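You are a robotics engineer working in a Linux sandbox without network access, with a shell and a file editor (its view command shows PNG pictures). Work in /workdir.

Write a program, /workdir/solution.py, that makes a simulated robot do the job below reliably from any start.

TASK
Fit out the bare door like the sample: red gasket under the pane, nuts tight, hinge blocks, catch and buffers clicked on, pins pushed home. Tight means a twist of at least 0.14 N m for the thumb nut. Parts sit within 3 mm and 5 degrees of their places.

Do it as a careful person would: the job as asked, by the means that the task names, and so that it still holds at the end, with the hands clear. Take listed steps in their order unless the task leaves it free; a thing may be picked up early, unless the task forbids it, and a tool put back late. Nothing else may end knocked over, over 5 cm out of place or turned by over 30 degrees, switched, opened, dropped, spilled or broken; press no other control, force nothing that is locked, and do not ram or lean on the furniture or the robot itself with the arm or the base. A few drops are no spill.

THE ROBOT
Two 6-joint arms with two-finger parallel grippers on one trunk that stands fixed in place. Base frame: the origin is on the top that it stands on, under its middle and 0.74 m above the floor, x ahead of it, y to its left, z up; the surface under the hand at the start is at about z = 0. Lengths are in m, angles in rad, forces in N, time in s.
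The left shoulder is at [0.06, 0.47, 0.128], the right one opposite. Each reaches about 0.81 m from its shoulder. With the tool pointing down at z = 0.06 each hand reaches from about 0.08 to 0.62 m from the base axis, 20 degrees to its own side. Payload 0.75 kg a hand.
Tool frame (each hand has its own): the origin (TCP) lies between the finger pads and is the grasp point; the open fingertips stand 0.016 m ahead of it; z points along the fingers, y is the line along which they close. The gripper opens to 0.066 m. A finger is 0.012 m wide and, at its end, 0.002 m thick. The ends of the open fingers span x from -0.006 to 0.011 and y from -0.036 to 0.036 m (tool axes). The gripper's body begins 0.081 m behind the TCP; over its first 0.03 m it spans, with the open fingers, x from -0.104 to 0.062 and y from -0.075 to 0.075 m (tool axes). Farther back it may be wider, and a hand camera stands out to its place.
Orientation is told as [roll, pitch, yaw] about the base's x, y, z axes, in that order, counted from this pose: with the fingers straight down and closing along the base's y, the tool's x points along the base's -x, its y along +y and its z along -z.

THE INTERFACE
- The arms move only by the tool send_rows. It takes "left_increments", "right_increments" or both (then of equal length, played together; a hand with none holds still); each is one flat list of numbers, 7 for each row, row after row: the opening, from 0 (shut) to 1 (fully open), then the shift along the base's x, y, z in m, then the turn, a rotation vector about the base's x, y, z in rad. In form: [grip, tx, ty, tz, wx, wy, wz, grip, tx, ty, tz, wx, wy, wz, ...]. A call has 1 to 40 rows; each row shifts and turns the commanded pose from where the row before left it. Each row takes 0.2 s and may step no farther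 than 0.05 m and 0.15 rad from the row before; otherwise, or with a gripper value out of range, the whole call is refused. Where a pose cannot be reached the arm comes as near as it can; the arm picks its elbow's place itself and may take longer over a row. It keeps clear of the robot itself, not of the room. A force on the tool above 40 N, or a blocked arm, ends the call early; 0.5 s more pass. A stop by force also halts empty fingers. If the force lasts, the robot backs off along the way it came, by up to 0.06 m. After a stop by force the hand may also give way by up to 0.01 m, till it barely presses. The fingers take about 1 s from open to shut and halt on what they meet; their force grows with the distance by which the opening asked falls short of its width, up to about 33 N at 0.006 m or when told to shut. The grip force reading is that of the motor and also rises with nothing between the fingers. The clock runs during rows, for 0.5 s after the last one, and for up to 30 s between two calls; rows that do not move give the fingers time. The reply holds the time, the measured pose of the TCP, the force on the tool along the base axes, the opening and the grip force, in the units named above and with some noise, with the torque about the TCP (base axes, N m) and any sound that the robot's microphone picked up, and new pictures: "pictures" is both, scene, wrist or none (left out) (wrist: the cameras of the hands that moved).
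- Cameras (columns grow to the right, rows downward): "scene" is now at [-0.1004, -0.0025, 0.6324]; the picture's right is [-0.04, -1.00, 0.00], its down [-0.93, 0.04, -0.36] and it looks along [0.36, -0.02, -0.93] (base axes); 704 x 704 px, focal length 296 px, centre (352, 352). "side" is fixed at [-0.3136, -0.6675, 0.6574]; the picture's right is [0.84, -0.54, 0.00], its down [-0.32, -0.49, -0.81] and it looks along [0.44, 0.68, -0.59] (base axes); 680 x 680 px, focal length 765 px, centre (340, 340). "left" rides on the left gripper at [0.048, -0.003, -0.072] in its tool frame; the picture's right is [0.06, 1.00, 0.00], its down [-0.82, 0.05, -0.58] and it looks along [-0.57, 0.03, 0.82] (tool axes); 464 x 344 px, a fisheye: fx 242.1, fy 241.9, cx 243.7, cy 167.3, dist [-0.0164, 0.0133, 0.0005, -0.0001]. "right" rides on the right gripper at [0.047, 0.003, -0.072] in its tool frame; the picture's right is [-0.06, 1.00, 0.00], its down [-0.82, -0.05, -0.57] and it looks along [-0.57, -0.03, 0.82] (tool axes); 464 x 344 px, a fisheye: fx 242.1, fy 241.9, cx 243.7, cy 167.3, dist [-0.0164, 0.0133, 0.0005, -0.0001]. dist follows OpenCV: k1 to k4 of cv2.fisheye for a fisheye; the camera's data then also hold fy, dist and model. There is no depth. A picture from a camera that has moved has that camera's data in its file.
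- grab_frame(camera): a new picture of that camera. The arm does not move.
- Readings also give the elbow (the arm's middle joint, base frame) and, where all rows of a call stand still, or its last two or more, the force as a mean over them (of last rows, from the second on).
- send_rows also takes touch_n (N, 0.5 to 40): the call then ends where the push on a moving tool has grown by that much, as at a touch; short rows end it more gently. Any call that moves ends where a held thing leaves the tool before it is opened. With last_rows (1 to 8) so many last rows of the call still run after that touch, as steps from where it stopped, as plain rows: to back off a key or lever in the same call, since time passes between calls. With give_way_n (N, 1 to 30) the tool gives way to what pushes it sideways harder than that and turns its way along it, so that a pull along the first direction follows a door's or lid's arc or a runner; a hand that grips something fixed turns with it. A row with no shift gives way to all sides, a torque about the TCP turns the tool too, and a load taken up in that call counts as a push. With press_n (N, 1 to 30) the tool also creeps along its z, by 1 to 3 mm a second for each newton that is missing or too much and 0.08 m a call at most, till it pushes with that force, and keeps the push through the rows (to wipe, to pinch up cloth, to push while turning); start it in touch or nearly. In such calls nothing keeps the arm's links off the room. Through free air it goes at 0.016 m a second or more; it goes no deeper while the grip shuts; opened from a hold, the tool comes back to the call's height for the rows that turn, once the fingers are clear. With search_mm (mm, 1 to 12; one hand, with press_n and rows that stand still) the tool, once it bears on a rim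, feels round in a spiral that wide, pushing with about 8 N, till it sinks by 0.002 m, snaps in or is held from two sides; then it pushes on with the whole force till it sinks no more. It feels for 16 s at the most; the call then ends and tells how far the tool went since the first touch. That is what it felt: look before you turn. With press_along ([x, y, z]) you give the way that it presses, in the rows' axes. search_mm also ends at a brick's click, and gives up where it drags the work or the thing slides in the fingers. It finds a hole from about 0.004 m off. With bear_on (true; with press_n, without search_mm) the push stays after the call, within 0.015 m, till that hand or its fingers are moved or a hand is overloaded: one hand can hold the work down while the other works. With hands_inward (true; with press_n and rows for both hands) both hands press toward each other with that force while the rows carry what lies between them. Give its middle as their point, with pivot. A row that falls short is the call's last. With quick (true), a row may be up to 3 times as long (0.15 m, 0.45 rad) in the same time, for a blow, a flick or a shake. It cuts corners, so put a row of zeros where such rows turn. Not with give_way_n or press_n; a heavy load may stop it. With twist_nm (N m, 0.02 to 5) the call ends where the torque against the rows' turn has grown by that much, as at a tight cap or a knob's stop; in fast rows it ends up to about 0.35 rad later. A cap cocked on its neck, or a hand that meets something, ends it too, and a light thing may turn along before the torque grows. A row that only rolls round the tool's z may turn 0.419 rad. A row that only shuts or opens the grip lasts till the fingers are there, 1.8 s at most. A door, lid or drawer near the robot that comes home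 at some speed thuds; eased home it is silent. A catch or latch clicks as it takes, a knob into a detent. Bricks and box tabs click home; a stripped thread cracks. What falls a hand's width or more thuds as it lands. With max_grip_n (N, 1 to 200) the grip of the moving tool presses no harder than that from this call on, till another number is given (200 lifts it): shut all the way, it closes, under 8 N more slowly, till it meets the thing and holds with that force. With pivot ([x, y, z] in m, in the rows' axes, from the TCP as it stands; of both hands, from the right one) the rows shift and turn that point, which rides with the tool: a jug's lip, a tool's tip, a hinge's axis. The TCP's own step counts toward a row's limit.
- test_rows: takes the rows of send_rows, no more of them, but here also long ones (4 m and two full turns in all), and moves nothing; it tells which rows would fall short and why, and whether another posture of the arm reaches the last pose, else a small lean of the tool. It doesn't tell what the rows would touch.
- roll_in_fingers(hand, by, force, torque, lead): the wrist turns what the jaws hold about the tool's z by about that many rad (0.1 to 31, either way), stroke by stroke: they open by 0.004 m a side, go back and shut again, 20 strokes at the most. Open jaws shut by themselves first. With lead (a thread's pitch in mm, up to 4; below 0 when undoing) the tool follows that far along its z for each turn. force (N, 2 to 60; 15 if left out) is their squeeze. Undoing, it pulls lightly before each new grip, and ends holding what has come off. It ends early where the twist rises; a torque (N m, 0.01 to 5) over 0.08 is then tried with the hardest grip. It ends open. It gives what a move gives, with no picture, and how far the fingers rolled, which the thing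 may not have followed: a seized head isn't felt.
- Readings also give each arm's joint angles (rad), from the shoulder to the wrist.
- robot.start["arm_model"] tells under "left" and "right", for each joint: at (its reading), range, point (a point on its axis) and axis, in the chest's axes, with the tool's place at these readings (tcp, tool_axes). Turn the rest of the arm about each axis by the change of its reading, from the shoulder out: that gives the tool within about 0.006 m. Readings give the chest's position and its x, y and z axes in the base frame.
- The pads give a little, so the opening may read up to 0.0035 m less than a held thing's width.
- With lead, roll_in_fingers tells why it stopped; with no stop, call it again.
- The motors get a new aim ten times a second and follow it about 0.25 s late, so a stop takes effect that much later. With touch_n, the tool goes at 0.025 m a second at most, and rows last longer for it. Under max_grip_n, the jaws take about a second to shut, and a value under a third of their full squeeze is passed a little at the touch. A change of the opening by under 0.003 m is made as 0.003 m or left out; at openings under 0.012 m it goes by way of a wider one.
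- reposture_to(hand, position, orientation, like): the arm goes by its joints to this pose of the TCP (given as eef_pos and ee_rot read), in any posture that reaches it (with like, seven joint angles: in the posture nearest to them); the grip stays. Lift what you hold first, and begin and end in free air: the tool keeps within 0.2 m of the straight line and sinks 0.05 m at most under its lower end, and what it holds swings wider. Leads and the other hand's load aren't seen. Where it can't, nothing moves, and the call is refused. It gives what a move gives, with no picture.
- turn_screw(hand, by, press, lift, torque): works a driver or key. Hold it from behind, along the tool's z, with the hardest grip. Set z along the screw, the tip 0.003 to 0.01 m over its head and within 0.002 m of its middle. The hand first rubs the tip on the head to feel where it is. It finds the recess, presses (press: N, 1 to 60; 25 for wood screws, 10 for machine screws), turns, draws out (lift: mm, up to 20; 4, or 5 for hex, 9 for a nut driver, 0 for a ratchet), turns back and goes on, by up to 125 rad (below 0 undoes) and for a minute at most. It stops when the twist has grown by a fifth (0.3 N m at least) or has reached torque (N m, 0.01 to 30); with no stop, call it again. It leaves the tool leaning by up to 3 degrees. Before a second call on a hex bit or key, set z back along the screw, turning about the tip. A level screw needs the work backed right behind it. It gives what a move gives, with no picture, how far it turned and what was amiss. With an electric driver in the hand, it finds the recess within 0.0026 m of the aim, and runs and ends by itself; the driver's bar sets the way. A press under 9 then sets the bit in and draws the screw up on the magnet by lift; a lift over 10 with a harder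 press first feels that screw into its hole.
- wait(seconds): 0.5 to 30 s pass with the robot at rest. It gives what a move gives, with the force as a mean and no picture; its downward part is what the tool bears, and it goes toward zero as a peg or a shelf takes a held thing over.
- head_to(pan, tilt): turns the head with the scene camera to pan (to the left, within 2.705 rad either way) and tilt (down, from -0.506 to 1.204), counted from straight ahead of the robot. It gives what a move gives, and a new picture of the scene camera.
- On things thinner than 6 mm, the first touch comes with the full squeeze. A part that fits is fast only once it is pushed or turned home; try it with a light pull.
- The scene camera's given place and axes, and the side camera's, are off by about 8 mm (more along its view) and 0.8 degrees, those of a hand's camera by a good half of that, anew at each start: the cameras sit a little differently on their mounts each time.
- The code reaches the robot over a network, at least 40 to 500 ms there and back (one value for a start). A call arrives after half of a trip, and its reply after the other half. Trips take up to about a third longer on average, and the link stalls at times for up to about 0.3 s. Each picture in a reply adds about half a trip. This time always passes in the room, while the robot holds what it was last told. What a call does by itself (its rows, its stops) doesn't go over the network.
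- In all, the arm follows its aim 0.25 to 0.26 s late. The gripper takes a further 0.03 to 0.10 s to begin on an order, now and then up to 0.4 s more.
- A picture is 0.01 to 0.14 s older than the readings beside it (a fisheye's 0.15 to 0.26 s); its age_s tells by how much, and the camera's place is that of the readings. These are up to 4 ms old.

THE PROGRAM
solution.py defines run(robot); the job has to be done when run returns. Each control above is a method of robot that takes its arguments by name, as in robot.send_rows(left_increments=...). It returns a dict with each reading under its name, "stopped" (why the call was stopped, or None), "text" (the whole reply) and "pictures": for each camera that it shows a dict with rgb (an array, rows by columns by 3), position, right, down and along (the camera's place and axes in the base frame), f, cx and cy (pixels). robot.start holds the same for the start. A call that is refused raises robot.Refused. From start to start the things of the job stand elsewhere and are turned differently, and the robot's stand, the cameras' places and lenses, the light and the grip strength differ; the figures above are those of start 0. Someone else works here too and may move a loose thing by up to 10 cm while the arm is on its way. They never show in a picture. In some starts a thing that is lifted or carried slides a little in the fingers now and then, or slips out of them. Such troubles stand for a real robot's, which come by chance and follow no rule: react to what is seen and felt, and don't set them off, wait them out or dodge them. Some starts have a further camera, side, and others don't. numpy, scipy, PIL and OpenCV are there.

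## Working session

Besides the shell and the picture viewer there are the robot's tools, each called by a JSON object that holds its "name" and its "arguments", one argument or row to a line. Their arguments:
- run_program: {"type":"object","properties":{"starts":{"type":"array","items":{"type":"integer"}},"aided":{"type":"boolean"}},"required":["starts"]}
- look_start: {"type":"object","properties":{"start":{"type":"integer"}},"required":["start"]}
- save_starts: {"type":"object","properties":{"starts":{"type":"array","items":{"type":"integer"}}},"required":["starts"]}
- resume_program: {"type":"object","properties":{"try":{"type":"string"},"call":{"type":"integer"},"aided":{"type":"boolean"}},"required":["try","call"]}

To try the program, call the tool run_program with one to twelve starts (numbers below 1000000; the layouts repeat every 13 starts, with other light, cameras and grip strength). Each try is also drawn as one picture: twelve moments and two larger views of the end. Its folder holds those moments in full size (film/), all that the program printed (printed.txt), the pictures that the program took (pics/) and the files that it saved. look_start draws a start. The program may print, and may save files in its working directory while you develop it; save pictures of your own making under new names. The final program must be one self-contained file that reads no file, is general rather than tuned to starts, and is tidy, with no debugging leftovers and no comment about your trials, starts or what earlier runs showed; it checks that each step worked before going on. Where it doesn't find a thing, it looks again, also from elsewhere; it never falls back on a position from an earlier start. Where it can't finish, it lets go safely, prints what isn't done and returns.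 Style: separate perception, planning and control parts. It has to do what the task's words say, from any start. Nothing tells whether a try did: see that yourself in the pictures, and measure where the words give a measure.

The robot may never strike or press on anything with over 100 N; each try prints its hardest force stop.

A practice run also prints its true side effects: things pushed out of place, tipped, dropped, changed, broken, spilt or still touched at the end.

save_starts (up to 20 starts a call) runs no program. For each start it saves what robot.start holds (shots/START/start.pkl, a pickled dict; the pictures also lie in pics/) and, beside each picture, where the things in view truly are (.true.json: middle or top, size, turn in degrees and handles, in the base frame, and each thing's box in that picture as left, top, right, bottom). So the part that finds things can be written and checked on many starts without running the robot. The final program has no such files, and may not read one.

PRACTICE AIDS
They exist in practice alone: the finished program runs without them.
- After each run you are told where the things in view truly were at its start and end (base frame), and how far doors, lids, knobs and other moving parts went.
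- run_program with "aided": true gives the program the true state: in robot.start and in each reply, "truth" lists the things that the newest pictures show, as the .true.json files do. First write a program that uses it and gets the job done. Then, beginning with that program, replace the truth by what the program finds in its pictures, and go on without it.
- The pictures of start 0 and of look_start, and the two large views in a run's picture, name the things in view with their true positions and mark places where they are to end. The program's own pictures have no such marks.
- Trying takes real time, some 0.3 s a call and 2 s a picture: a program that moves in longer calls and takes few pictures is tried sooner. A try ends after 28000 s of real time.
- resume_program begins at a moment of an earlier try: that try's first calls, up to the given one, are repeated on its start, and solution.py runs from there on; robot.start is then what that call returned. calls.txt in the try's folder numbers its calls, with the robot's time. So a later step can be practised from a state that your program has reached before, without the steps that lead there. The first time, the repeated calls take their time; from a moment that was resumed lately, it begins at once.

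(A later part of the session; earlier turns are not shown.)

```bash
cd /workdir && cat src/70_job.py src/60_skills.py src/35_parts.py
```

```text
# ======================================================================================================
# The job
# ======================================================================================================

class Job:
    """Goes through the seats in their order, and tries again where a step fails."""

    TRIES = 10
    SKILLS = {GASKET: Laying, PANE: Laying, BAR: Laying, NUT: Screwing,
              BLOCK: Clicking, CATCH: Clicking, BUFFER: Clicking, PIN: Pinning}

    def __init__(self, rig):
        self.rig, self.calibration = rig, rig.calibration
        self.lookout = Lookout(rig)
        self.handler = Handler(rig, self.lookout)
        self.wanted = None  # the loose part that is to be taken next, about where it lies
        self.misses = []    # the poses at which parts were looked for in vain

    def nearest_arm(self, place):
        return min(self.rig.arms, key=lambda arm: length(place[:2] - arm.chain.shoulder[:2]))

    def holder(self):
        return next((arm for arm in self.rig.arms if arm.grasp), None)

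    def effort(self, arm, part):
        return min(awkwardness(arm, self.handler.stand, part.pose @ grasp.tool) for grasp in grasps_of(part.kind))

    def taker(self, part):
        """The nearer arm, unless only the other one gets at the part."""
        arm = self.nearest_arm(part.pose[:3, 3])
        other = self.rig.other(arm)
        return other if np.isinf(self.effort(arm, part)) and np.isfinite(self.effort(other, part)) else arm

    def fitter(self, seat):
        """The arm that suits a seat best: the nearer one or, for a pin, the one toward which it is pushed."""
        return self.nearest_arm(apply(self.calibration.door @ seat.pose(), (0.4 * (seat.kind is PIN), 0, 0)))

    def choose(self, kind):
        """The loose part of a kind that is easiest to get at."""
        def missed(part):
            return sum(length((part.pose - pose)[:2, 3]) < 0.03 for pose in self.misses)

        for again in (False, True):
            if again:
                self.lookout.survey()
            parts = [part for part in self.lookout.bench.parts if part.kind is kind and missed(part) < 2]
            if parts:
                return min(parts, key=lambda part: self.effort(self.taker(part), part) + 5 * missed(part))
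        return self.lookout.search(kind)

    def fetch(self, seat):
        """Get a part into a hand that can bring it to the seat. Gives that arm."""
        arm = self.holder()
        if not arm:
            self.wanted = self.wanted or self.choose(seat.kind)
            arm = self.taker(self.wanted)
        for _ in range(4):
            if not arm.grasp:
                self.handler.take(arm, self.wanted)
            self.wanted, fitter = None, self.fitter(seat)
            if (arm.grasp.final and (arm is fitter or seat.kind is not PIN)
                    and plan_seating(arm, self.handler.stand, self.calibration.door, seat, arm.held)):
                return arm
            if self.SKILLS[seat.kind] is Laying:
                break
            self.wanted, arm = self.handler.pass_on(arm, fitter), fitter
        raise Trouble("no hand can bring it there")

    def regroup(self):
        """After a failed step: free and lift the hands, and see what they still hold."""
        for arm in sorted(self.rig.arms, key=lambda arm: -arm.pose[2, 2]):   # a leaning hand may be in the other's way
            here = arm.pose
            if not arm.grasp and arm.opening == 0 and arm.width > 0.003:
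                arm.grip(arm.width + 0.01)
            if not arm.grasp and here[2, 3] < CARRY_Z:
                arm.move(raised(here, 0.02), arm.lifted(0.11), step=0.015)
        arm = self.holder()
        if arm:
            self.wanted = None
            self.handler.check_hold(arm, arm.look(raised(arm.pose, 0.01), arm.lifted(0.1), step=0.015))

    def fit(self, seat):
        skill, arm = self.SKILLS[seat.kind](self.rig, self.lookout), None
        self.wanted, self.misses = None, []
        for attempt in range(self.TRIES):
            try:
                if attempt:
                    self.regroup()
                if not arm:
                    if self.holder() and attempt % 3 == 2:
                        self.wanted = self.handler.put_back(self.holder())
                    holder = self.fetch(seat)
                    skill.put(holder, seat)
                    arm = holder
                skill.finish(arm, seat)
                self.rig.done.append(seat)
                return
            except Trouble as trouble:
                note('TROUBLE', trouble)  #DEV
                print(f"The {seat}: {trouble}.")
                if isinstance(trouble, Lost):
                    self.misses += [self.wanted.pose] if self.wanted and not trouble.part else []
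                    arm, self.wanted = None, trouble.part
                    if not trouble.part:
                        self.lookout.bench.parts = []
        raise Trouble(f"the {seat} could not be fitted")

    def work(self):
        try:
            for seat in SEATS:
                if seat not in self.rig.done:  #DEV
                    self.fit(seat)  #DEV
                continue  #DEV
                self.fit(seat)
        finally:
            if self.holder():
                self.handler.put_back(self.holder())


def run(robot):
    rig = Rig(robot)
    robot.rig = rig  #DEV
    for step in (lambda: Job(rig).work(), *(arm.park for arm in rig.arms)):
        try:
            step()
        except Trouble as trouble:
            print(f"Stopped: {trouble}.")
    missing = [str(seat) for seat in SEATS if seat not in rig.done]
    print("Not done: " + "; ".join(missing) if missing else "The door is fitted out.")


# ======================================================================================================
# Control: looking about
# ======================================================================================================

class Lookout:
    """Takes the cameras to where they see the door and the parts."""

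    # Places (ahead, to the arm's side, up) and turns from which a hand learns where it truly is.
    TOUR = ((0, 0.05, 0.10, -1.4), (-0.02, 0.03, 0.11, -2.8), (0, 0.07, 0.08, 1.3), (0.03, 0.09, 0.07, 0),
            (-0.02, 0.04, 0.07, -0.7))
    # Places on each side of the bench over which a lost part is looked for.
    SWEEP = ((0.06, 0.1), (0.02, 0.26), (0.18, 0.22), (0.32, 0.2), (0.26, 0.38))

    def __init__(self, rig):
        self.rig, self.calibration = rig, rig.calibration
        for arm in rig.arms:
            arm.park()
        picture = self.scene()
        self.door_from_scene(View(picture))
        for arm in rig.arms:
            self.tour(arm)
        self.bench = Bench(picture, self.calibration.door)

    def scene(self):
        return self.rig.robot.grab_frame(camera="scene")["pictures"]["scene"]

    def door_from_scene(self, view):
        door, score = search_door(view, (0.2, 0), (0.2, 0.25), np.radians(np.arange(-180, 0, 3)))
        note('scene door', score, door[:2, 3] * 1e3, np.degrees(yaw_of(door)))  #DEV
        self.calibration.assume(self.calibration.DOOR, door, 0.01, 0.06)

    def over_door(self, arm, ahead, aside, height, yaw):
        side, shoulder = np.sign(arm.chain.shoulder[1]), arm.chain.shoulder[:2]
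        offset = self.calibration.door[:2, 3] + [ahead, side * aside] - shoulder
        return hand_pose(*(shoulder + unit(offset) * min(length(offset), 0.53)), height, side * yaw)

    def tour(self, arm):
        view = arm.look(self.over_door(arm, 0, 0.04, 0.15, 0))
        self.calibration.learn_fingers(view, arm.side, arm.width)
        view.pose = self.calibration.camera(arm.side, arm.joints)
        if not self.search_door(arm, view):
            self.find_door(arm)
        for place in self.TOUR:
            goal = self.over_door(arm, *place)
            if arm.can_follow([goal], arm.opening):
                self.see_door(arm, arm.look(goal), (16, 8, 4, 3))
        self.feel_floor(arm)
        arm.park()

    def feel_floor(self, arm):
        """Touch the door's floor, to learn how far the fingertips truly reach."""
        def goal():
            spot = min(apply(self.calibration.door, [(u, 0.02, FLOOR_Z) for u in (-0.08, 0.08)]),
                       key=lambda place: length(place - arm.chain.shoulder))
            return hand_pose(*spot, arm.heading(spot)) @ frame(-FINGERTIPS)

        arm.opening = 0.04
        if arm.can_follow([hover(goal()), goal()], 0) and self.see_door(arm, arm.look(hover(goal()), raised(goal(), 0.03))):
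            arm.grip(0)
            if arm.touch(raised(goal(), 0.002)):
                arm.overhang = -arm.miss(goal())[2]
            note('OVERHANG', arm.side, '%.1f' % (arm.overhang * 1e3))  #DEV
            arm.move(raised(goal(), 0.025), step=0.01)

    def see_door(self, arm, view, reaches=(8, 4, 3)):
        """Sharpen the door's pose from a hand's picture. False if the door is not where it was."""
        before = inverse(self.calibration.door) @ arm.pose  #DEV
        open_view = view.without(arm.grasp.kind, arm.pose @ arm.held) if arm.grasp else view
        fit = self.calibration.learn_door(open_view, arm.side, arm.joints, reaches)
        note('  door', 'ok' if fit else 'REJECTED', fs(self.calibration.last), gap(before, inverse(self.calibration.door) @ arm.pose) * 1e3)  #DEV
        view.pose = self.calibration.camera(arm.side, arm.joints)
        return fit is not None

    def look_at_door(self, arm, *goals, **options):
        """Move, and take a picture by which the door, that may have been pushed a little, is placed anew."""
        view = arm.look(*goals, **options)
        self.calibration.doubt(self.calibration.DOOR, 0.002, 0.015)
        if self.see_door(arm, view, (16, 8, 4, 3)):
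            return view
        self.calibration.doubt(self.calibration.DOOR, 0.01, 0.06)
        if self.search_door(arm, view):
            return view
        self.find_door(arm)
        view = arm.look(hover(goals[-1], 0.11), goals[-1])
        self.see_door(arm, view)
        return view

    def search_door(self, arm, view):
        door = self.calibration.door
        seen, score = search_door(view, door[:2, 3], (0.06, 0.06), yaw_of(door) + np.radians(np.arange(-16, 17, 2)))
        note('  search door %.2f' % score, gap(door, seen) * 1e3)  #DEV
        if score < 0.15:
            return False
        self.calibration.learn_roughly(arm.side, arm.joints, seen)
        view.pose = self.calibration.camera(arm.side, arm.joints)
        return self.see_door(arm, view, (16, 8, 4, 3))

    def find_door(self, arm):
        """Look for the door anew from above; if need be, with the head's camera first."""
        self.rig.other(arm).park()
        for attempt, yaw in enumerate((0, -0.8, 0.5)):
            if attempt:
                arm.park()
                self.door_from_scene(View(self.scene()))
            self.calibration.doubt(self.calibration.DOOR, 0.02, 0.12)
            if self.search_door(arm, arm.look(arm.lifted(0.1), self.over_door(arm, 0, 0.04, 0.15, yaw))):
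                return
        raise Trouble("the door is not to be found")

    def survey(self):
        for arm in self.rig.arms:
            arm.park()
        self.bench.update(self.scene(), self.calibration.door)

    def locate(self, arm, view, part):
        """The part where a hand's picture truly shows it near its supposed pose, or None."""
        kind, calibration = part.kind, self.calibration
        calibration.assume(calibration.PART, part.pose, 0.004, 1e-4 if kind.round else 0.1)
        lie = inverse(calibration.place(calibration.PART)) @ part.pose
        fit = calibration.learn_part(view, arm.side, arm.joints, kind, lie)
        pose = calibration.place(calibration.PART) @ lie
        note('  locate', kind.name, part.ground, fs(fit), gap(part.pose, pose) * 1e3)  #DEV
        view.pose = calibration.camera(arm.side, arm.joints)
        return replace(part, pose=pose) if fit and fit.share > 0.5 else None

    def spot(self, arm, view, kind, near):
        """The loose part of a kind that a hand's picture shows closest to a place, or None."""
        door = self.calibration.door
        grounds = ("mat", "steel", "green") if on_door(door, near, 0.1) else ("mat",)
        parts = spot_parts(view, kind, near[:2], (0.12, 0.12), grounds)
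        for part in sorted(parts, key=lambda part: length((part.pose[:3, 3] - near)[:2])):
            place = part.pose[:3, 3]
            seated = any(seat.kind.paint == kind.paint and length((apply(door, seat.place) - place)[:2]) < 0.018
                         for seat in self.rig.done)
            if not seated and on_door(door, place) == (part.ground in ("steel", "green")):
                part = self.locate(arm, view, part)
                if part:
                    return part
        return None

    def recognise(self, arm, view, part):
        """The part as a hand's picture shows it, where it is thought to lie or near by; or None."""
        if part.propped or part.ground == "green":
            return self.locate(arm, view, part) or self.spot(arm, view, part.kind, part.pose[:3, 3])
        return self.spot(arm, view, part.kind, part.pose[:3, 3]) or self.locate(arm, view, part)

    def look_for(self, arm, kind, place):
        """Look down on a place from higher up. Gives the picture and the part in it, or None for either."""
        arm.opening = FULL_OPENING
        route = plan_view(arm, self.bench.stand, place)
        view = route and arm.look(*route)
        return view, view and self.spot(arm, view, kind, place)

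    def search(self, kind):
        """Go over the door and the bench with the hands' cameras until a loose part of a kind shows."""
        door = self.calibration.door
        ends = sorted(apply(door, [(u, 0, 0) for u in (-0.07, 0.07)]), key=lambda place: place[1])
        for arm, end in zip(self.rig.arms, ends):
            self.rig.other(arm).park()
            side = np.sign(arm.chain.shoulder[1])
            for place in [end] + [np.array([x, side * y, 0]) for x, y in self.SWEEP]:
                part = self.look_for(arm, kind, place)[1]
                if part:
                    return part
        raise Trouble(f"no loose {kind.name} is to be found")


# ======================================================================================================
# Perception: the loose parts and the bench
# ======================================================================================================

def footprints(view, kind, centre, half, cell, height):
    """Outlines on the bench, in m, of the spots above which a thing of this paint and height may stand."""
    grid = bench_grid(centre, half, cell)
    image = view.paint(kind.paint) * view.clear
    levels = {PIN: (0.5,), NUT: (0.9,)}.get(kind, (0.1, 0.5, 0.9))
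    cover = 1.0
    for level in levels:
        pixels = view.project(grid + UP * (height + level * kind.size[2]))
        cover = np.minimum(cover, view.sample(image, pixels) * view.shows(pixels, 0))
    mask = (cover > 0.4).astype(np.uint8)
    bridge = max(1, int((0.006 if kind in (GASKET, PANE) else 0.002) / cell / 2)) * 2 + 1
    mask = cv2.morphologyEx(mask, cv2.MORPH_CLOSE, np.ones((bridge, bridge), np.uint8))
    contours, nesting = cv2.findContours(mask, cv2.RETR_CCOMP, cv2.CHAIN_APPROX_NONE)
    return [grid[contour[:, 0, 1], contour[:, 0, 0], :2] for number, contour in enumerate(contours)
            if len(contour) > 8 and nesting[0, number, 3] < 0]


def head_first(middle, outline):
    """The frame of a pin, from the pose of its middle and its outline."""
    local = apply(inverse(middle), np.c_[outline, np.zeros(len(outline))])
    ends = [np.ptp(local[sign * local[:, 0] > 0.008, 1]) for sign in (-1, 1)]
    return middle @ flat(0, 0, 0, 0 if ends[0] > ends[1] else np.pi) @ flat((PIN_HEAD - PIN.size[0]) / 2, 0)


def ground_round(view, kind, pose, grounds):
    """The paint that surrounds a part in the picture, or None if it is none of the grounds."""
    hull = view.outline(kind, pose)
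    ring = np.vstack([np.linspace(a, b, 2 + int(length(b - a)))[1:] for a, b in zip(hull, np.roll(hull, -1, 0))])
    ring = ring + 5 * unit(ring - hull.mean(0))
    clear = view.sample(view.clear, ring) * view.shows(ring, 0)
    shares = [np.sum(view.sample(view.paint(ground), ring) * clear) / (clear.sum() + 1) for ground in grounds]
    return grounds[np.argmax(shares)] if max(shares) > 0.35 and sum(shares) > 0.55 else None


def spot_parts(view, kind, centre, half, grounds=("mat",)):
    """The parts of a kind that a picture shows within a rectangle, roughly placed, the best match first."""
    grounds = [ground for ground in grounds + ("wood",) * bool(kind.rest) if ground != kind.paint]
    blur = length(view.pose[:3, 3] - np.r_[centre, 0]) / view.focal[0]
    cell, found = float(np.clip(blur / 2, 0.0005, 0.001)), []
    glare = 1.6 * blur * (kind.paint in ("white", "chrome"))
    for ground in grounds:
        lie = kind.lying_on(ground)
        for outline in footprints(view, kind, centre, np.array(half) + kind.size[0] / 2, cell, lie[2, 3]):
            middle, sides, angle = cv2.minAreaRect((1e3 * outline).astype(np.float32))
            size = np.array(kind.size[:2])
            misfit = length((np.sort(sides)[::-1] / 1e3 + cell - glare - size) / (0.0012 + blur + 0.04 * size))
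            if misfit < 2.2:
                pose = flat(*np.array(middle) / 1e3, 0, np.radians(angle) + np.pi / 2 * (sides[1] > sides[0]))
                pose = (head_first(pose, outline) if kind is PIN else pose) @ lie
                if ground_round(view, kind, pose, grounds) == ground:
                    found.append((misfit, Part(kind, pose, ground)))
    return [part for _, part in sorted(found, key=lambda entry: entry[0])]


def fit_pose(view, kind, pose, spread, reaches=(5, 3, 2)):
    """How a part truly lies, as a twist along its own axes from the pose where it is thought to be."""
    def camera_of(twist):
        return inverse(pose @ nudged(np.eye(4), twist)) @ view.pose

    edges = part_edges(kind, camera_of(np.zeros(6))[:3, 3])
    spread = np.r_[spread[:5], 1e-4 if kind.round else spread[5]]
    beyond = "colour" if kind is CATCH else None    # its dark magnet strips are no edges
    return fit_edges(view, edges, camera_of, np.zeros(6), np.diag(spread ** 2), kind.paint, beyond, reaches,
                     0.12 * len(edges[0]))


def pin_shortfall(view, home):
    """How far a pin stands short of its home pose, by where the streaks on its chrome end.

    None if the pin or its block is not there."""
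    axis, radius, step = home @ frame((0, 0, PIN.size[2] / 2)), PIN.size[2] / 2, 0.0005
    block = view.project(apply(axis, np.linspace((0.009, 0, 0), (0.02, 0, 0), 12)))
    if view.sample(view.paint(BLOCK.paint), block).mean() < 0.7:
        return None
    facing = unit(apply(inverse(axis), view.pose[:3, 3]) * [0, 1, 1])
    across = np.arange(-10, 11)[:, None] * step
    arc = across * np.cross(facing, (1, 0, 0)) + np.sqrt(radius ** 2 - across ** 2) * facing
    backs = np.arange(-0.006, 0.046, step)
    grey = view.sample(view.rgb.mean(-1), view.project(apply(axis, arc - backs[:, None, None] * [1, 0, 0])))
    streaks = np.abs(np.diff(grey, 2, axis=1)).sum(1)
    ends = np.arange(16, len(backs) - 8)
    before, after = (np.array([streaks[first:first + 8].mean() for first in firsts]) for firsts in (ends - 8, ends))
    best = np.argmax((before - after) / (after + 0.3 * streaks.max()))
    return backs[ends[best]] - PIN_HEAD / 2 if before[best] > max(100, 2.5 * after[best]) else None


def on_door(door, points, margin=0.0):
    return np.all(np.abs(apply(inverse(door), points)[..., :2]) < DOOR_HALF + margin, axis=-1)


class Bench:
    """What the head's camera shows: the loose parts and the stand of the sample."""

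    CENTRE, HALF = (0.19, 0.0), (0.29, 0.48)

    def __init__(self, picture, door):
        view = View(picture)
        self.camera = self.true_camera(view, door)
        self.parts = []
        self.update(picture, door)
        view.pose = self.camera
        self.stand = self.find_stand(view, door)

    @staticmethod
    def true_camera(view, door):
        """The camera's pose, corrected by the door's rim."""
        seen = search_door(view, door[:2, 3], (0.04, 0.04), yaw_of(door) + np.radians(np.arange(-4, 5)))[0]
        rough = frame((door - seen)[:3, 3]) @ view.pose
        fit = fit_edges(view, door_edges(window=False), lambda twist: inverse(door) @ nudged(rough, twist), np.zeros(6),
                        np.diag([0.008, 0.008, 0.02, 0.015, 0.015, 0.03]) ** 2, "steel", "mat", (5, 3, 2), 100)
        return nudged(rough, fit.values) if fit else rough

    def patches(self, view, paint, height):
        """The points on the bench, patch by patch, above which a paint shows at some height."""
        grid = bench_grid(self.CENTRE, self.HALF, 0.002)
        mask = (view.sample(view.paint(paint), view.project(grid + UP * height)) > 0.5).astype(np.uint8)
        count, labels = cv2.connectedComponents(cv2.morphologyEx(mask, cv2.MORPH_OPEN, np.ones((3, 3), np.uint8)))
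        return [grid[labels == label] for label in range(1, count)]

    def find_stand(self, view, door):
        """The front edge (x) and the two sides (y) of the white stand behind the door."""
        points = np.vstack([patch for patch in self.patches(view, "white", RIM_Z) if len(patch) > 1500])
        behind = (points[:, 0] > door[0, 3] + 0.05) & (np.abs(points[:, 1] - door[1, 3]) < 0.3)
        points = points[behind & ~on_door(door, points, 0.008)]
        if len(points) < 500:
            return door[0, 3] + 0.13, door[1, 3] - 0.2, door[1, 3] + 0.2
        front = np.percentile(points[:, 0], 1)
        return front, *np.percentile(points[points[:, 0] < front + 0.04, 1], (1, 99))

    def update(self, picture, door):
        """List the parts beside the door. Pins are too thin to be made out from here, but their cradle is not."""
        view = View(picture)
        view.pose = self.camera
        parts = [part for kind in KINDS if kind is not PIN for part in spot_parts(view, kind, self.CENTRE, self.HALF)]
        for patch in self.patches(view, "wood", 0.004):
            if all(65 < side < 125 for side in cv2.minAreaRect((1e3 * patch[:, :2]).astype(np.float32))[1]):
                parts += [Part(PIN, frame(patch.mean(0)) @ PIN.lying_on("wood"), "wood") for _ in range(2)]
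        self.parts = [part for part in parts if not on_door(door, part.pose[:3, 3])]

    def forget(self, part):
        """Strike the listed part that is likeliest to be this one."""
        near = [other for other in self.parts
                if other.kind is part.kind and length((other.pose - part.pose)[:2, 3]) < 0.12]
        if near and part.ground in ("mat", "wood"):
            self.parts.remove(min(near, key=lambda other: length((other.pose - part.pose)[:2, 3])))
```

```bash
cd /workdir && cat src/50_control.py; cat /tmp/ed.py; ls exp; cat exp/j3.py exp/k3.py
```

```text
# ======================================================================================================
# Control: the arms
# ======================================================================================================

class Arm:
    """Brings one hand to true poses: it takes up the joints' play and corrects by the readings."""

    PLAY = 1e-3 * np.array([4.2, 11.7, 7.5, 1.5, 1.5, 5.4])
    SAG = 1e-3 * np.array([0, -14, -12, 0, 0, 0])
    FINE = [1, 3, 4, 5]     # the joints that make small moves well; the others move in jerks
    STILL = np.zeros(6)

    def __init__(self, rig, side):
        self.rig, self.side, self.calibration = rig, side, rig.calibration
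        self.chain = rig.calibration.chains[side]
        self.joints, self.slack, self.lag, self.opening = None, np.zeros(6), np.zeros(6), FULL_OPENING
        self.grasp = self.held = None   # how it holds a part, and that part's pose in the tool frame
        self.origin = None              # that part as it lay before
        self.overhang = 0.0             # how much farther the fingertips reach than they seem to
        self.axis = -UP                 # the tool's z as commanded; only turns about it leave the other joints still
        self.mirror = np.sign(self.chain.axes[5] @ self.chain.tool[:3, 2])
        self.read(rig.robot.start)

    def read(self, reply):
        near = np.array(reply[self.side + "_joint angles"])[Chain.MOVING]
        joints = self.chain.solve(read_pose(reply, self.side), near)
        if self.joints is not None and np.abs(joints - self.joints).max() > 0.002:
            self.calibration.travelled(self.side, joints - self.joints)
        self.joints, self.width = joints, reply[self.side + "_grip_width"]
        self.force = np.array(reply[self.side + "_contact_force"])
        self.torque = np.array(reply[self.side + "_ft_torque"])

    @property
    def pose(self):
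        return self.calibration.tool(self.side, self.joints)

    @property
    def roll(self):
        """The last joint's angle, counted the way in which a nut is tightened."""
        return self.mirror * self.joints[5]

    def heading(self, place):
        offset = place - self.chain.shoulder
        return np.arctan2(offset[1], offset[0])

    def swung(self, pose, place):
        """The pose taken to another place without a roll of the wrist."""
        return frame(place, turn_matrix(UP * wrap(self.heading(place) - self.heading(pose[:3, 3]))) @ pose[:3, :3])

    def joints_for(self, goal):
        heading = self.heading(goal[:3, 3])
        near = [self.mirror * heading, 0.2, 1.5, 0, 1.4, self.mirror * wrap(heading - yaw_of(goal @ FINGERS_DOWN))]
        return self.calibration.joints_for(self.side, goal, np.array(near))

    def between(self, first, last, step, turn_step=0.12):
        """Joint readings, without the first, along a straight line that bends only to go round the shoulder."""
        poses = [self.chain.pose(joints) for joints in (first, last)]
        x, y, z = np.transpose([pose[:3, 3] - self.chain.shoulder for pose in poses])
        radii, headings, change = np.hypot(x, y), np.arctan2(y, x), last - first
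        turn = abs(change[0] - change[5]) + abs(change[3]) + abs(change[1] + change[2] + change[4])
        count = int(np.ceil(max(length(gap(*poses)[:3]) / step, turn / min(turn_step, 8 * step), 1)))
        path = []
        for share in np.arange(1, count) / count:
            shares, sweep = np.array([1 - share, share]), np.ptp(headings) / np.pi
            chord = np.sinc(sweep) / np.sum(shares * np.sinc(shares * sweep) / radii)
            radius, heading = np.clip(chord, min(*radii, 0.22), max(radii)), shares @ headings
            place = self.chain.shoulder + [radius * np.cos(heading), radius * np.sin(heading), shares @ z]
            joints = first + share * change
            path.append(self.chain.solve(frame(place, self.chain.pose(joints)[:3, :3]), joints))
        return path + [last]

    def path(self, goals, step, turn_step=0.12):
        path = [self.joints]
        for goal in goals:
            path += self.between(path[-1], self.joints_for(goal), step, turn_step)
        return path[1:]

    def rows_along(self, path):
        """The rows that lead the joints along the path, and the slack that each leaves in them."""
        joints, slack = self.joints, self.slack
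        pose, rows, slacks = self.chain.pose(joints + slack + self.SAG), [], []
        for target in path:
            slack = np.clip(slack + self.PLAY * (target - joints) / 4e-4, -self.PLAY, self.PLAY)
            joints, command = target, self.chain.pose(target + slack + self.SAG)
            twist = gap(pose, command)
            pieces = int(max(length(twist[:3]) / 0.049, length(twist[3:]) / 0.148)) + 1
            rows += [twist / pieces] * pieces
            slacks += [slack] * pieces
            pose = command
        return rows, slacks

    def increments(self, rows, opening):
        share = np.clip(opening / FULL_OPENING, 0, 1)
        return {self.side + "_increments": [float(value) for row in rows for value in (share, *row)]}

    def can_play(self, rows, opening):
        """Whether the arm gets through these rows without meeting its limits or the robot."""
        try:
            return "fall short" not in self.rig.robot.test_rows(**self.increments(rows, opening))["text"]
        except self.rig.robot.Refused:
            return False

    def can_follow(self, goals, opening):
        for step in (0.04, 0.06, 0.1, 0.2):
            path = self.path(goals, step, 8 * step)
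            if len(path) <= 40:
                break
        poses = [self.chain.pose(joints) for joints in [self.joints] + path]
        return self.can_play([gap(a, b) for a, b in zip(poses, poses[1:])], opening)

    def lifted(self, height):
        """The hand's pose at no less than a height: drawn back along its fingers or, for lack of room, straight up."""
        here = self.pose
        if here[2, 3] >= height:
            return here
        poses = [hover(here, height), raised(here, height - here[2, 3])]
        if length(here[:2, 2]) < 0.1:
            return poses[0]
        return next((pose for pose in poses if self.can_follow([pose], self.opening)), here)

    def can_roll(self, angle):
        return self.can_play(self.roll_rows(angle, 0.4), self.opening)

    def send(self, rows, **options):
        reply = self.rig.call("send_rows", **self.increments(rows, self.opening), **options)
        if not reply["stopped"]:
            for row in rows:
                self.axis = turn_matrix(row[3:]) @ self.axis
        elif "twist_nm" not in options:
            self.axis = self.chain.pose(self.joints + self.SAG)[:3, 2]
        return reply

    def follow(self, path, still=0, pictures=None):
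        path = np.clip(path, *self.chain.limits)
        rows, slacks = self.rows_along(path)
        rows = rows + [self.STILL] * still
        for first in range(0, len(rows), 40):
            last = first + 40 >= len(rows)
            reply = self.send(rows[first:first + 40], **({"pictures": pictures} if pictures and last else {}))
            self.slack = slacks[:first + 40][-1]
            if reply["stopped"]:
                raise Trouble(f"the {self.side} hand was stopped: {reply['stopped']}")
        self.lag = path[-1] - self.joints
        if length(gap(self.chain.pose(self.joints), self.chain.pose(path[-1]))[:3]) > 0.03:
            raise Trouble(f"the {self.side} hand falls short")
        return reply

    def move(self, *goals, step=0.035, **options):
        return self.follow(self.path(goals, step), **options)

    def miss(self, goal, point=(0, 0, TIP)):
        """How far a point of the tool is from where the goal has it, and the turn that is missing."""
        return np.r_[apply(goal, point) - apply(self.pose, point), gap(self.pose, goal)[3:]]

    def fine_turns(self, shift, yaw, point):
        """The turns of the fine joints that shift a point of the tool and turn it about the upright; the lean caused."""
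        pose, jacobian = self.chain.walk(self.joints)
        rates = np.vstack([jacobian[:3] + np.cross(jacobian[3:].T, pose[:3, :3] @ point).T, jacobian[5]])
        change = np.zeros(6)
        change[self.FINE] = np.linalg.solve(rates[:, self.FINE], np.r_[shift, yaw])
        return change, jacobian[3:5] @ change

    def aim(self, goal, point, back):
        """Stand off the goal by a small shift, so that the fine joints alone can bring the point there."""
        for _ in range(3):
            off = self.joints_for(goal) + self.fine_turns(back, 0, point)[0]
            self.follow(self.between(self.joints, off, 0.01), still=1)
            miss = self.miss(goal, point)
            lean = miss[3:5] - self.fine_turns(miss[:3], miss[5], point)[1]
            if length(lean) < 0.012 and length(miss[:3] + back) < 0.6 * length(back):
                return

    def steer(self, point, *goals):
        """Bring a point of the tool through nearby goals with the fine joints alone."""
        path = [self.joints]
        for goal in goals:
            miss = self.miss(goal, point)
            joints = self.joints + self.fine_turns(miss[:3], miss[5], point)[0]
            count = int(np.abs(joints - path[-1])[[1, 4]].max() / 0.009) + 1
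            path += list(np.linspace(path[-1], joints, count + 1)[1:])
        return self.follow(path[1:], still=1)

    def sink(self, point, goal):
        """Lower a point of the tool in gentle dips till it is below the goal. False if it is held up on the way."""
        radius = length(self.pose[:2, 3] - self.chain.shoulder[:2])
        dip = np.clip(0.0035 * (radius / 0.35) ** 2, 0.003, 0.007)
        heights, excess = [-self.miss(goal, point)[2]], 0.0
        while heights[-1] > 0:
            self.steer(point, raised(goal, heights[-1] - dip))
            heights.append(-self.miss(goal, point)[2])
            share = (heights[-2] - heights[-1]) / dip
            excess = excess + self.lag * np.eye(6)[1] if share < 0.7 else 0.0
            note('    dip %.1f: %.2f' % (dip * 1e3, share), self.miss(goal, point)[:3] * -1e3, 'F', self.force)  #DEV
            if share < 0.35 and len(heights) > 2:
                break
        self.slack = self.slack + excess
        return heights[-1] <= 0

    def ease_off(self):
        """Take back what the hand presses with after sink."""
        self.follow([self.joints])

    def touch(self, goal):
        """Set the shut fingers down on what lies at the goal."""
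        self.aim(goal, FINGERTIPS, 0.005 * UP)
        return not self.sink(FINGERTIPS, raised(goal, -0.005))

    def roll_rows(self, angle, step):
        count = int(abs(angle) / step) + 1
        return [np.r_[0, 0, 0, self.axis * angle / count]] * count

    def roll_to(self, roll, step=0.41, still=0, **options):
        """Turn the last joint alone."""
        angle = roll - self.roll
        self.slack = np.r_[self.slack[:5], self.mirror * np.sign(angle) * self.PLAY[5]]
        return self.send(self.roll_rows(angle, step) + [self.STILL] * still, **options)

    def find_axis(self, roll):
        """Roll by about half a turn in free air, and learn the commanded axis from how the wrist sways."""
        joints, angle = self.joints, roll - self.roll
        self.roll_to(roll, still=1)
        across = np.linalg.svd(self.axis[None])[2][1:].T
        rates = np.linalg.inv(self.chain.walk(joints)[1])[3:5, 3:]
        sway = rates @ np.cross(self.axis, ((turn_matrix(self.axis * angle) - np.eye(3)) @ across).T).T
        error = across @ np.linalg.solve(sway, (self.joints - joints)[3:5])
        note('  axis error', error * 1e3, 'sway', (self.joints - joints) * 1e3)  #DEV
        self.axis = unit(self.axis + turn_matrix(self.axis * angle) @ error)

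    def press(self, force, along=-UP, rows=8, **options):
        """Creep along a direction until the hand pushes with this force."""
        return self.send([self.STILL] * rows, press_n=force, press_along=[float(x) for x in along], **options)

    def grip(self, opening):
        self.opening = opening
        return self.send([self.STILL])

    def view(self, reply=None):
        """What the hand's camera shows, in a reply or now."""
        reply = reply or self.rig.robot.grab_frame(camera=self.side)
        view = View(reply["pictures"][self.side])
        view.pose = self.calibration.camera(self.side, self.joints)
        view.clear = finger_cover(view, self.calibration.mount(self.side), self.width)
        return view

    def look(self, *goals, **options):
        return self.view(self.move(*goals, still=2, pictures="wrist", **options))

    @property
    def parking(self):
        side = np.sign(self.chain.shoulder[1])
        return hand_pose(0.30, 0.62 * side, 0.2, 0.5 * side)

    def park(self):
        """Lift the hand and take it out of the way of the other hand and of the head's camera."""
        here, side = self.pose, np.sign(self.chain.shoulder[1])
        if length(gap(here, self.parking)[:3]) > 0.05:
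            beside = [self.swung(here, np.array([0.2, 0.24 * side, 0.18]))] if here[1, 3] * side < 0.2 else []
            self.move(self.lifted(0.11), *beside, self.parking, step=0.045)


class Rig:
    """The robot, with all that is known of where its hands and the door are."""

    def __init__(self, robot):
        self.robot = robot
        self.calibration = Calibration(robot.start)
        self.arms = [Arm(self, side) for side in ("right", "left")]
        self.sounds, self.done = [], []

    def other(self, arm):
        return self.arms[1 - self.arms.index(arm)]

    def heard(self, sound):
        return any(sound in str(sounds) for sounds in self.sounds)

    def call(self, control, **arguments):
        try:
            reply = getattr(self.robot, control)(**arguments)
        except self.robot.Refused as refusal:
            raise Trouble(f"a move was refused: {refusal}") from refusal
        for arm in self.arms:
            arm.read(reply)
        if reply.get("heard"):
            self.sounds.append(reply["heard"])
        return reply
import re
def sub(f, a, b, n=1):
    p=f if f[0]=='/' else '/workdir/src/'+f; s=open(p).read()
    assert s.count(a)==n, (f, a, s.count(a))
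    open(p,'w').write(s.replace(a,b))
e1.py
e1run.py
e2.py
e3.py
e4.py
j1.py
j2.py
j3.py
k1.py
k2.py
k3.py
real_run = run


def run(robot):
    global SPY
    SPY = Spy(robot)
    try:
        real_run(SPY)
        SPY.grab_frame(camera="scene")
    except Exception:
        note(traceback.format_exc())
    note('END')
real_run = run


def run(robot):
    global SPY
    SPY = Spy(robot)
    try:
        rig = Rig(SPY); SPY.rig = rig
        job = Job(rig)
        for i in (0, 1, 2, 3, 8, 9, 15, 16):
            job.fit(SEATS[i])
        for arm in rig.arms: arm.park()
        SPY.grab_frame(camera="scene")
    except Exception:
        note(traceback.format_exc())
    note('END')
```

```bash
cd /workdir && cat src/20_view.py src/30_calib.py
```

```text
# ======================================================================================================
# Perception: pictures
# ======================================================================================================

class View:
    """A picture with its lens, the pose it was taken from, and its colours sorted by paint."""

    def __init__(self, picture):
        self.rgb = picture["rgb"].astype(np.float32)
        self.focal = np.array([picture["f"], picture.get("fy", picture["f"])])
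        self.centre = np.array([picture["cx"], picture["cy"]])
        self.fisheye = np.array(picture["dist"]) if picture.get("model") == "fisheye" else None
        axes = np.array([picture["right"], picture["down"], picture["along"]]).T
        self.pose = frame(picture["position"], Rotation.from_matrix(axes).as_matrix())
        self.clear = np.ones(self.rgb.shape[:2], np.float32)    # 0 where the robot's own fingers are
        self.paints = {}

    def project(self, points, pose=None):
        pose = self.pose if pose is None else pose
        local = (np.asarray(points) - pose[:3, 3]) @ pose[:3, :3]
        if self.fisheye is None:
            return local[..., :2] / np.maximum(local[..., 2:], 1e-3) * self.focal + self.centre
        radius = length(local[..., :2]) + 1e-12
        angle = np.arctan2(radius, local[..., 2])
        bent = angle * np.polyval(np.r_[self.fisheye[::-1], 1], np.minimum(angle, 1.5) ** 2)
        return local[..., :2] * (bent / radius)[..., None] * self.focal + self.centre

    def shows(self, pixels, margin=3):
        size = np.array(self.rgb.shape[1::-1])
        return np.all((pixels > margin) & (pixels < size - 1 - margin), axis=-1)

    @staticmethod
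    def sample(image, pixels):
        grid = np.clip(pixels, -9, 9999).reshape(len(pixels), -1, 2).astype(np.float32)
        values = cv2.remap(image, grid[..., 0], grid[..., 1], cv2.INTER_LINEAR)
        return values.reshape(pixels.shape[:-1] + image.shape[2:])

    def paint(self, name):
        """Where the picture shows this paint, from 0 to 1."""
        if not self.paints:
            self.paints = sort_paints(self.rgb)
        return self.paints[name]

    def level(self, name):
        """An image that falls where one steps off a thing of this paint."""
        red, green, blue = np.moveaxis(self.rgb, -1, 0)
        if name == "chrome":
            return self.rgb.min(-1) - self.rgb.max(-1)
        return {"steel": red, "white": red, "black": -green, "brass": red - blue, "blue": blue - green,
                "red": red - green, "green": green - np.maximum(red, blue)}[name]

    def trace(self, pixels, normals, reach, paint, beyond=None):
        """Follow each outward normal to where the paint ends. Gives these pixels and which were found."""
        steps = np.arange(-reach - 5, reach + 5.01, 0.5)
        across = normals[:, ::-1] * [1, -1]
        line = pixels[:, None] + steps[None, :, None] * normals[:, None]

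        def profile(image):
            return sum(self.sample(image, line + k * across[:, None]) for k in (-1, 0, 1)) / 3

        def window(values, first, last):
            return np.mean([values[:, spots + k] for k in range(first, last + 1)], 0)

        spots = np.arange(10, len(steps) - 10)
        inner = profile(self.paint(paint))
        outer = profile(self.paint(beyond)) if beyond else 1 - inner
        level = profile(np.ascontiguousarray(self.level(paint)))
        fall = window(level, -2, -1) - window(level, 1, 2)
        fitting = np.minimum(1, 2.5 * window(inner, -6, -1)) * window(outer, 4, 8)
        merit = np.where(fitting > 0.7, np.clip(fall, 0, None) ** 0.5, 0) / (1 + (steps[spots] / reach) ** 2)
        rows, best = np.arange(len(pixels)), merit.argmax(1)
        near = spots[best][:, None] + np.arange(-5, 5)
        drop = np.maximum(level[rows[:, None], near] - level[rows[:, None], near + 1], 0)
        drop = np.maximum(drop - 0.4 * drop.max(1, keepdims=True), 0) + 1e-9
        found = pixels + ((drop * (steps[near] + 0.25)).sum(1) / drop.sum(1))[:, None] * normals
        clear = np.minimum(self.sample(self.clear, found), self.sample(self.clear, found + 2 * normals)) > 0.99
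        return found, (merit.max(1) > 0) & (fall[rows, best] > 8) & self.shows(found) & clear

    def outline(self, kind, pose):
        """The convex outline, in pixels, of a part at this pose."""
        return cv2.convexHull(self.project(apply(pose, np.vstack(kind.bodies))).astype(np.float32))[:, 0]

    def without(self, kind, pose):
        """This view with a part blanked out."""
        view = copy(self)
        cover = cv2.fillConvexPoly(np.zeros_like(self.clear), np.round(self.outline(kind, pose)).astype(np.int32), 1)
        view.clear = self.clear * (1 - cv2.dilate(cover, np.ones((7, 7), np.uint8)))
        return view

    def normals(self, points, along, outward, pose=None):
        """Pixels of points on edges, and the edges' outward normals in the picture."""
        pixels = self.project(points, pose)
        normals = unit((self.project(points + 1e-4 * along, pose) - pixels)[:, ::-1] * [1, -1])
        side = np.sum(normals * (self.project(points + 1e-4 * outward, pose) - pixels), 1)
        return pixels, normals * np.where(side < 0, -1, 1)[:, None]


def sort_paints(rgb):
    """Masks of the paints on the bench, judged against the green of its mat."""
    red, green, blue = np.moveaxis(cv2.GaussianBlur(rgb, (0, 0), 0.7), -1, 0)
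    greenness = (green - red) / (green + red + 8)
    blueness = (blue - green) / (blue + green + 8)
    matlike = (greenness > 0.1) & (greenness < 0.42) & (blueness > -0.22) & (blueness < -0.02) & (green > 55)
    enough = matlike.sum() > 300
    mat_green = np.median(green[matlike]) if enough else 125.0
    mat_greenness = np.median(greenness[matlike]) if enough else 0.25
    mat_blueness = np.median(blueness[matlike]) if enough else -0.12
    greenish = greenness > 0.55 * mat_greenness
    blue_paint = (blueness > 0.1) & (greenness > 0.1) & (blue > 0.45 * mat_green)
    green_paint = greenish & (blueness < mat_blueness - 0.11) & (green > 0.4 * mat_green)
    black = (green < 0.42 * mat_green) | (~greenish & (green < 0.9 * mat_green))
    warm = (greenness < 0.08) & (red - blue > 0.16 * red + 8)
    red_paint = (greenness < -0.16) & (red - green > 1.2 * (green - blue) + 8)
    grey = ~greenish & ~warm & ~blue_paint
    masks = {"mat": greenish & ~blue_paint & ~green_paint & (green > 0.36 * mat_green),
             "steel": grey & (green > 0.55 * mat_green),
             "white": ~greenish & ~blue_paint & (green > 0.6 * mat_green) & (red - blue < 0.25 * red + 8),
             "black": black & ~warm & ~blue_paint & ~green_paint,
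             "chrome": grey,
             "colour": ~grey,
             "wood": warm & ~red_paint,
             "brass": (warm & ~red_paint) | (grey & (green > 1.15 * mat_green)),
             "red": red_paint,
             "blue": blue_paint,
             "green": green_paint}
    return {name: mask.astype(np.float32) for name, mask in masks.items()}


def bench_grid(centre, half, cell):
    """Points of a level grid: rows run along x, columns along y."""
    x, y = (c + np.arange(-round(h / cell), round(h / cell) + 1) * cell for c, h in zip(centre, half))
    return np.stack(np.meshgrid(x, y, [0.0], indexing="ij"), -1)[:, :, 0]


def door_edges(window):
    """Points on the door's rim, and on its window: places, directions, outward normals, side numbers."""
    rows = []
    outlines = [(DOOR_HALF, RIM_Z, 1, 0.002)] + [(WINDOW_HALF, FLOOR_Z, -1, 0.005)] * window
    for half, height, facing, corner in outlines:
        for axis in (0, 1):
            for sign in (1, -1):
                along, outward = np.eye(3)[1 - axis], np.eye(3)[axis] * sign
                number = rows[-1][-1] + 1 if rows else 0
                for s in np.arange(corner - half[1 - axis], half[1 - axis] - corner + 1e-9, 0.002):
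                    place = outward * half[axis] + along * s + UP * height
                    rows.append(np.r_[place, along, outward * facing, number])
    rows = np.array(rows)
    return rows[:, :3], rows[:, 3:6], rows[:, 6:9], rows[:, 9].astype(int)


def search_door(view, centre, reach, yaws):
    """The door's likeliest pose within reach of centre, and how much of its rim was seen (0 to 1)."""
    cell = 0.002
    grid = bench_grid(centre, np.array(reach) + 0.16, cell)
    pixels = view.project(grid + UP * RIM_Z)
    steel, mat = (view.sample(view.paint(name), pixels) for name in ("steel", "mat"))
    points, _, outward, _ = door_edges(window=False)
    best = (-1.0, None)
    for yaw in yaws:
        score = -0.5
        for image, offset in ((steel - mat, -0.005), (mat - steel, 0.005)):
            template = np.zeros((161, 161), np.float32)
            cells = np.round(apply(flat(0, 0, 0, yaw), points + offset * outward) / cell).astype(int) + 80
            np.add.at(template, (cells[:, 0], cells[:, 1]), 0.5 / len(points))
            score = score + 0.25 + cv2.matchTemplate(image, template, cv2.TM_CCORR)
        row, column = np.unravel_index(score.argmax(), score.shape)
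        if score.max() > best[0]:
            best = (score.max(), flat(*grid[row + 80, column + 80, :2], 0, yaw))
    return best[1], best[0]


def finger_edges(width):
    """Points on the outline of both fingers in the tool frame, as door_edges gives them."""
    rows = []
    for sign in (-1, 1):
        for (a, b), count, outward in zip(FINGER_EDGES, (6, 24, 20), ((0, -1, 0), (0, -1, 0), (1, 0, 0))):
            mirror, number = np.array([1, sign, 1]), rows[-1][-1] + 1 if rows else 0
            for s in np.linspace(0, 1, count):
                place = (a + s * (b - a) + [0, width / 2, 0]) * mirror
                rows.append(np.r_[place, unit(b - a) * mirror, outward * mirror, number])
    rows = np.array(rows)
    return rows[:, :3], rows[:, 3:6], rows[:, 6:9], rows[:, 9].astype(int)


def finger_cover(view, mount, width):
    """1 where a hand's camera sees past the fingers, 0 on them and on the hand behind them."""
    clear = cv2.circle(np.zeros(view.rgb.shape[:2], np.uint8), view.centre.astype(int).tolist(), 245, 1, -1)
    _, back, ridge = FINGER_EDGES
    knuckle = 1e-3 * np.array([[18, 25, -31], [23, 28, -37], [23, 200, -38], [-20, 200, -80]])
    corners = np.vstack([back[::-1], [[-0.0013, 0, TIP], [0.0082, 0, TIP]], ridge, knuckle,
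                         [[-0.04, 0, -0.08], [-0.04, -width / 2, -0.062], [-0.025, 0.006, -0.048]]])
    outline = np.vstack([np.linspace(a, b, 8) for a, b in zip(corners, np.roll(corners, -1, 0))])
    for sign in (-1, 1):
        pixels = view.project((outline + [0, width / 2, 0]) * [1, sign, 1], mount)
        cv2.fillPoly(clear, [np.round(pixels).astype(np.int32)], 0)
    return cv2.erode(clear, np.ones((3, 3), np.uint8)).astype(np.float32)


def robust_fit(misfit, groups, mean, covariance, start, blur):
    """Most likely values for edge misfits (pixels) and a Gaussian prior; also their covariance.

    All points share an unknown bias, and each group another one; points far off count for little."""
    count, biases = len(mean), groups.max() + 2
    member = np.c_[np.eye(biases - 1)[groups], np.ones(len(groups))]
    prior = np.diag(np.r_[np.zeros(count), np.full(biases - 1, 0.3 ** -2), 0.6 ** -2])
    prior[:count, :count] = np.linalg.inv(covariance)
    values, centre = np.r_[start, np.zeros(biases)], np.r_[mean, np.zeros(biases)]
    for scale in (2 * blur, blur, blur):
        errors, jacobian = misfit(values[:count])
        errors, jacobian = errors + member @ values[count:], np.hstack([jacobian, member])
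        weights = 1 / (scale ** 2 + errors ** 2)
        information = jacobian.T @ (jacobian * weights[:, None]) + prior
        values = values - np.linalg.solve(information, jacobian.T @ (weights * errors) + prior @ (values - centre))
    return values[:count], np.linalg.inv(information)[:count, :count], misfit(values[:count])[0] + values[-1]


def part_edges(kind, eye):
    """Points on a part's outline as seen from a place in its own frame, as door_edges gives them."""
    bodies = kind.bodies
    ahead = unit(np.vstack(bodies).mean(0) - eye)
    across = np.linalg.svd(ahead[None])[2][1:]

    def flatten(points):
        return (1e3 * ((points - eye) @ across.T) / ((points - eye) @ ahead)[..., None]).astype(np.float32)

    hulls = [body[cv2.convexHull(flatten(body), returnPoints=False)[:, 0]] for body in bodies]
    rows, spacing = [], max(0.0007, kind.size[1] / 30)
    for number, hull in enumerate(hulls):
        others = [flatten(other) for other in hulls if other is not hull]
        for a, b in zip(hull, np.roll(hull, -1, 0)):
            count = max(1, int(length(b - a) / spacing))
            shares = (np.arange(count) + 0.5) / count
            direction = flatten(b) - flatten(a)
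            group = 8 * number + int(np.round(np.arctan2(*direction) / (np.pi / 4))) % 8
            for point in a + shares[:, None] * (b - a):
                if all(cv2.pointPolygonTest(other, flatten(point).tolist(), True) < -8 for other in others):
                    rows.append(np.r_[point, unit(b - a), point - bodies[number].mean(0), group])
    rows = np.array(rows)
    if kind is NUT:     # its knurled side mirrors what is round it, so the top's near edge is not sure to show
        rows = rows[np.sum(unit(rows[:, 6:8]) * unit(eye - rows[:, :3])[:, :2], 1) < 0.12]
    return rows[:, :3], rows[:, 3:6], rows[:, 6:9], rows[:, 9].astype(int)


@dataclass
class Fit:
    """Values at which a model's edges fall where a picture shows them."""
    values: np.ndarray
    covariance: np.ndarray
    surprise: float         # their squared distance from the prior, in its own spreads
    shown: np.ndarray       # how many points of each side are in clear view
    support: np.ndarray     # how many of them agree

    @property
    def share(self):
        return self.support.sum() / max(self.shown.sum(), 1)


def fit_edges(view, edges, camera_of, mean, covariance, paint, beyond, reaches, least):
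    """Fit values, for which camera_of gives the camera's pose in the model's frame. None if it is not seen."""
    points, along, outward, groups = edges
    values = mean
    for reach in reaches:
        pixels, normals = view.normals(points, along, outward, camera_of(values))
        found, seen = view.trace(pixels, normals, reach, paint, beyond)
        if seen.sum() < least:
            return None

        def misfit(at):
            camera = camera_of(at)
            errors, by_twist = slopes(lambda twist: np.sum(
                (view.project(points[seen], nudged(camera, twist)) - found[seen]) * normals[seen], 1), np.zeros(6))
            return errors, by_twist @ slopes(lambda x: gap(camera, camera_of(x)), at)[1]

        values, narrowed, errors = robust_fit(misfit, groups[seen], mean, covariance, values, max(0.5, reach / 6))
    close = np.abs(errors) < 1.4
    if close.sum() < max(least, 0.6 * len(close)):
        return None
    in_view = view.shows(pixels) & (view.sample(view.clear, pixels + 2 * normals) > 0.99)
    return Fit(values, narrowed, (values - mean) @ np.linalg.solve(covariance, values - mean),
               *(np.bincount(some, minlength=groups.max() + 1) for some in (groups[in_view], groups[seen][close])))


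# ======================================================================================================
# Perception: where the hands, their cameras and the door truly are
# ======================================================================================================

class Calibration:
    """A Kalman filter over each arm's joint errors, its camera's mount, the door's pose and that of a part."""

    OFFSETS, SAG, MOUNT, DRIFT = slice(0, 6), 6, slice(7, 13), slice(13, 19)
    ARM_SPREAD = np.r_[0.02, 0.015, 0.015, 0.04, 0.04, 0.04, 0.01, [0.005] * 3, [0.007] * 3,
                       [0.0006] * 3, [0.003] * 3]
    DOOR, PART = np.arange(38, 41), np.arange(41, 44)

    def __init__(self, start):
        self.chains = {side: Chain(start, side) for side in SIDES}
        self.slots = {side: np.arange(19) + 19 * i for i, side in enumerate(SIDES)}
        self.mounts = {side: inverse(read_pose(start, side)) @ View(start["pictures"][side]).pose for side in SIDES}
        self.state = np.zeros(44)
        self.covariance = np.diag(np.r_[self.ARM_SPREAD, self.ARM_SPREAD, np.ones(6)] ** 2)
        self.window_open = True

    @property
    def door(self):
        return self.place(self.DOOR)

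    def place(self, thing):
        x, y, yaw = self.state[thing]
        return flat(x, y, 0, yaw)

    def assume(self, thing, pose, spread, turn):
        """Begin anew with the door or a part at about this pose."""
        self.state[thing] = pose[0, 3], pose[1, 3], yaw_of(pose)
        self.covariance[thing] = self.covariance[:, thing] = 0
        self.doubt(thing, spread, turn)

    def doubt(self, thing, spread, turn):
        self.covariance[thing, thing] += np.array([spread, spread, turn]) ** 2

    def travelled(self, side, joint_change):
        """The small posture-bound part of the error is forgotten as the arm moves on."""
        keep = np.exp(-length(joint_change * [1, 1, 1, 1, 1, 0.3]) / 0.6 - 0.01)
        drift = self.slots[side][self.DRIFT]
        self.state[drift] *= keep
        self.covariance[drift] *= keep
        self.covariance[:, drift] *= keep
        self.covariance[drift, drift] += (1 - keep ** 2) * self.ARM_SPREAD[self.DRIFT] ** 2

    def joint_errors(self, own, joints):
        stretch = np.sin(joints[1] + 0.2) + np.sin(joints[1] + joints[2]) - 1.5
        return own[self.OFFSETS] + own[self.SAG] * stretch * np.eye(6)[1]

    def tool(self, side, joints, own=None):
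        own = self.state[self.slots[side]] if own is None else own
        return nudged(self.chains[side].pose(joints + self.joint_errors(own, joints)), own[self.DRIFT])

    def mount(self, side, own=None):
        own = self.state[self.slots[side]] if own is None else own
        return nudged(self.mounts[side], own[self.MOUNT])

    def camera(self, side, joints):
        return self.tool(side, joints) @ self.mount(side)

    def joints_for(self, side, goal, near):
        """The joint readings at which the tool truly stands at the goal."""
        own = self.state[self.slots[side]]
        true = self.chains[side].solve(nudged(goal, -own[self.DRIFT]), near + self.joint_errors(own, near))
        return true - self.joint_errors(own, true - self.joint_errors(own, near))

    def adopt(self, slots, values, covariance):
        """Take over sharper values for some slots of the state, and let the rest follow."""
        spread = self.covariance[np.ix_(slots, slots)]
        gain = self.covariance[:, slots] @ np.linalg.inv(spread)
        self.state = self.state + gain @ (values - self.state[slots])
        self.covariance = self.covariance - gain @ (spread - covariance) @ gain.T
        self.covariance = (self.covariance + self.covariance.T) / 2

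    def learn(self, view, slots, edges, camera_of, *looks, plausible=lambda fit: True):
        """Fit some slots of the state to a picture. None if it does not show what is expected."""
        fit = fit_edges(view, edges, camera_of, self.state[slots], self.covariance[np.ix_(slots, slots)], *looks)
        self.last = fit  #DEV
        if fit is None or fit.surprise > 50 or not plausible(fit):
            return None
        self.adopt(slots, fit.values, fit.covariance)
        return fit

    def learn_fingers(self, view, side, width):
        return self.learn(view, self.slots[side][self.MOUNT], finger_edges(width),
                          lambda twist: nudged(self.mounts[side], twist), "black", None, (30, 20, 10, 5, 3), 60)

    def seen_from(self, side, joints, thing, lie=np.eye(4)):
        """The slots on which the camera's pose in a thing's frame depends, and that pose as their function."""
        def camera_of(values):
            camera = self.tool(side, joints, values[:19]) @ self.mount(side, values[:19])
            return inverse(flat(*values[19:21], 0, values[21]) @ lie) @ camera

        return np.r_[self.slots[side], thing], camera_of

    def learn_roughly(self, side, joints, seen):
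        """Take in that the door seems to stand at about this pose to a hand's camera."""
        slots, camera_of = self.seen_from(side, joints, self.DOOR)
        camera, spread = self.camera(side, joints), self.covariance[np.ix_(slots, slots)]
        error, rates = slopes(lambda values: gap(seen, camera @ inverse(camera_of(values)))[[0, 1, 5]], self.state[slots])
        gain = spread @ rates.T @ np.linalg.inv(rates @ spread @ rates.T + np.diag([0.004, 0.004, 0.03]) ** 2)
        self.adopt(slots, self.state[slots] - gain @ error, spread - gain @ rates @ spread)

    def learn_door(self, view, side, joints, reaches=(8, 4, 3)):
        def whole(fit):
            shown, support = (counts[:4].reshape(2, 2).sum(1) for counts in (fit.shown, fit.support))
            return not np.any((shown >= 25) & (support < 0.15 * shown))

        slots, camera_of = self.seen_from(side, joints, self.DOOR)
        return self.learn(view, slots, door_edges(self.window_open), camera_of, "steel", "mat", reaches, 30,
                          plausible=whole)

    def learn_part(self, view, side, joints, kind, lie):
        slots, camera_of = self.seen_from(side, joints, self.PART, lie)
        edges = part_edges(kind, camera_of(self.state[slots])[:3, 3])
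        return self.learn(view, slots, edges, camera_of, kind.paint, None, (6, 3, 2), 0.25 * len(edges[0]))


def read_pose(reply, side):
    turn = Rotation.from_euler("xyz", reply[side + "_ee_rot"]).as_matrix()
    return frame(reply[side + "_eef_pos"], turn) @ FINGERS_DOWN
```

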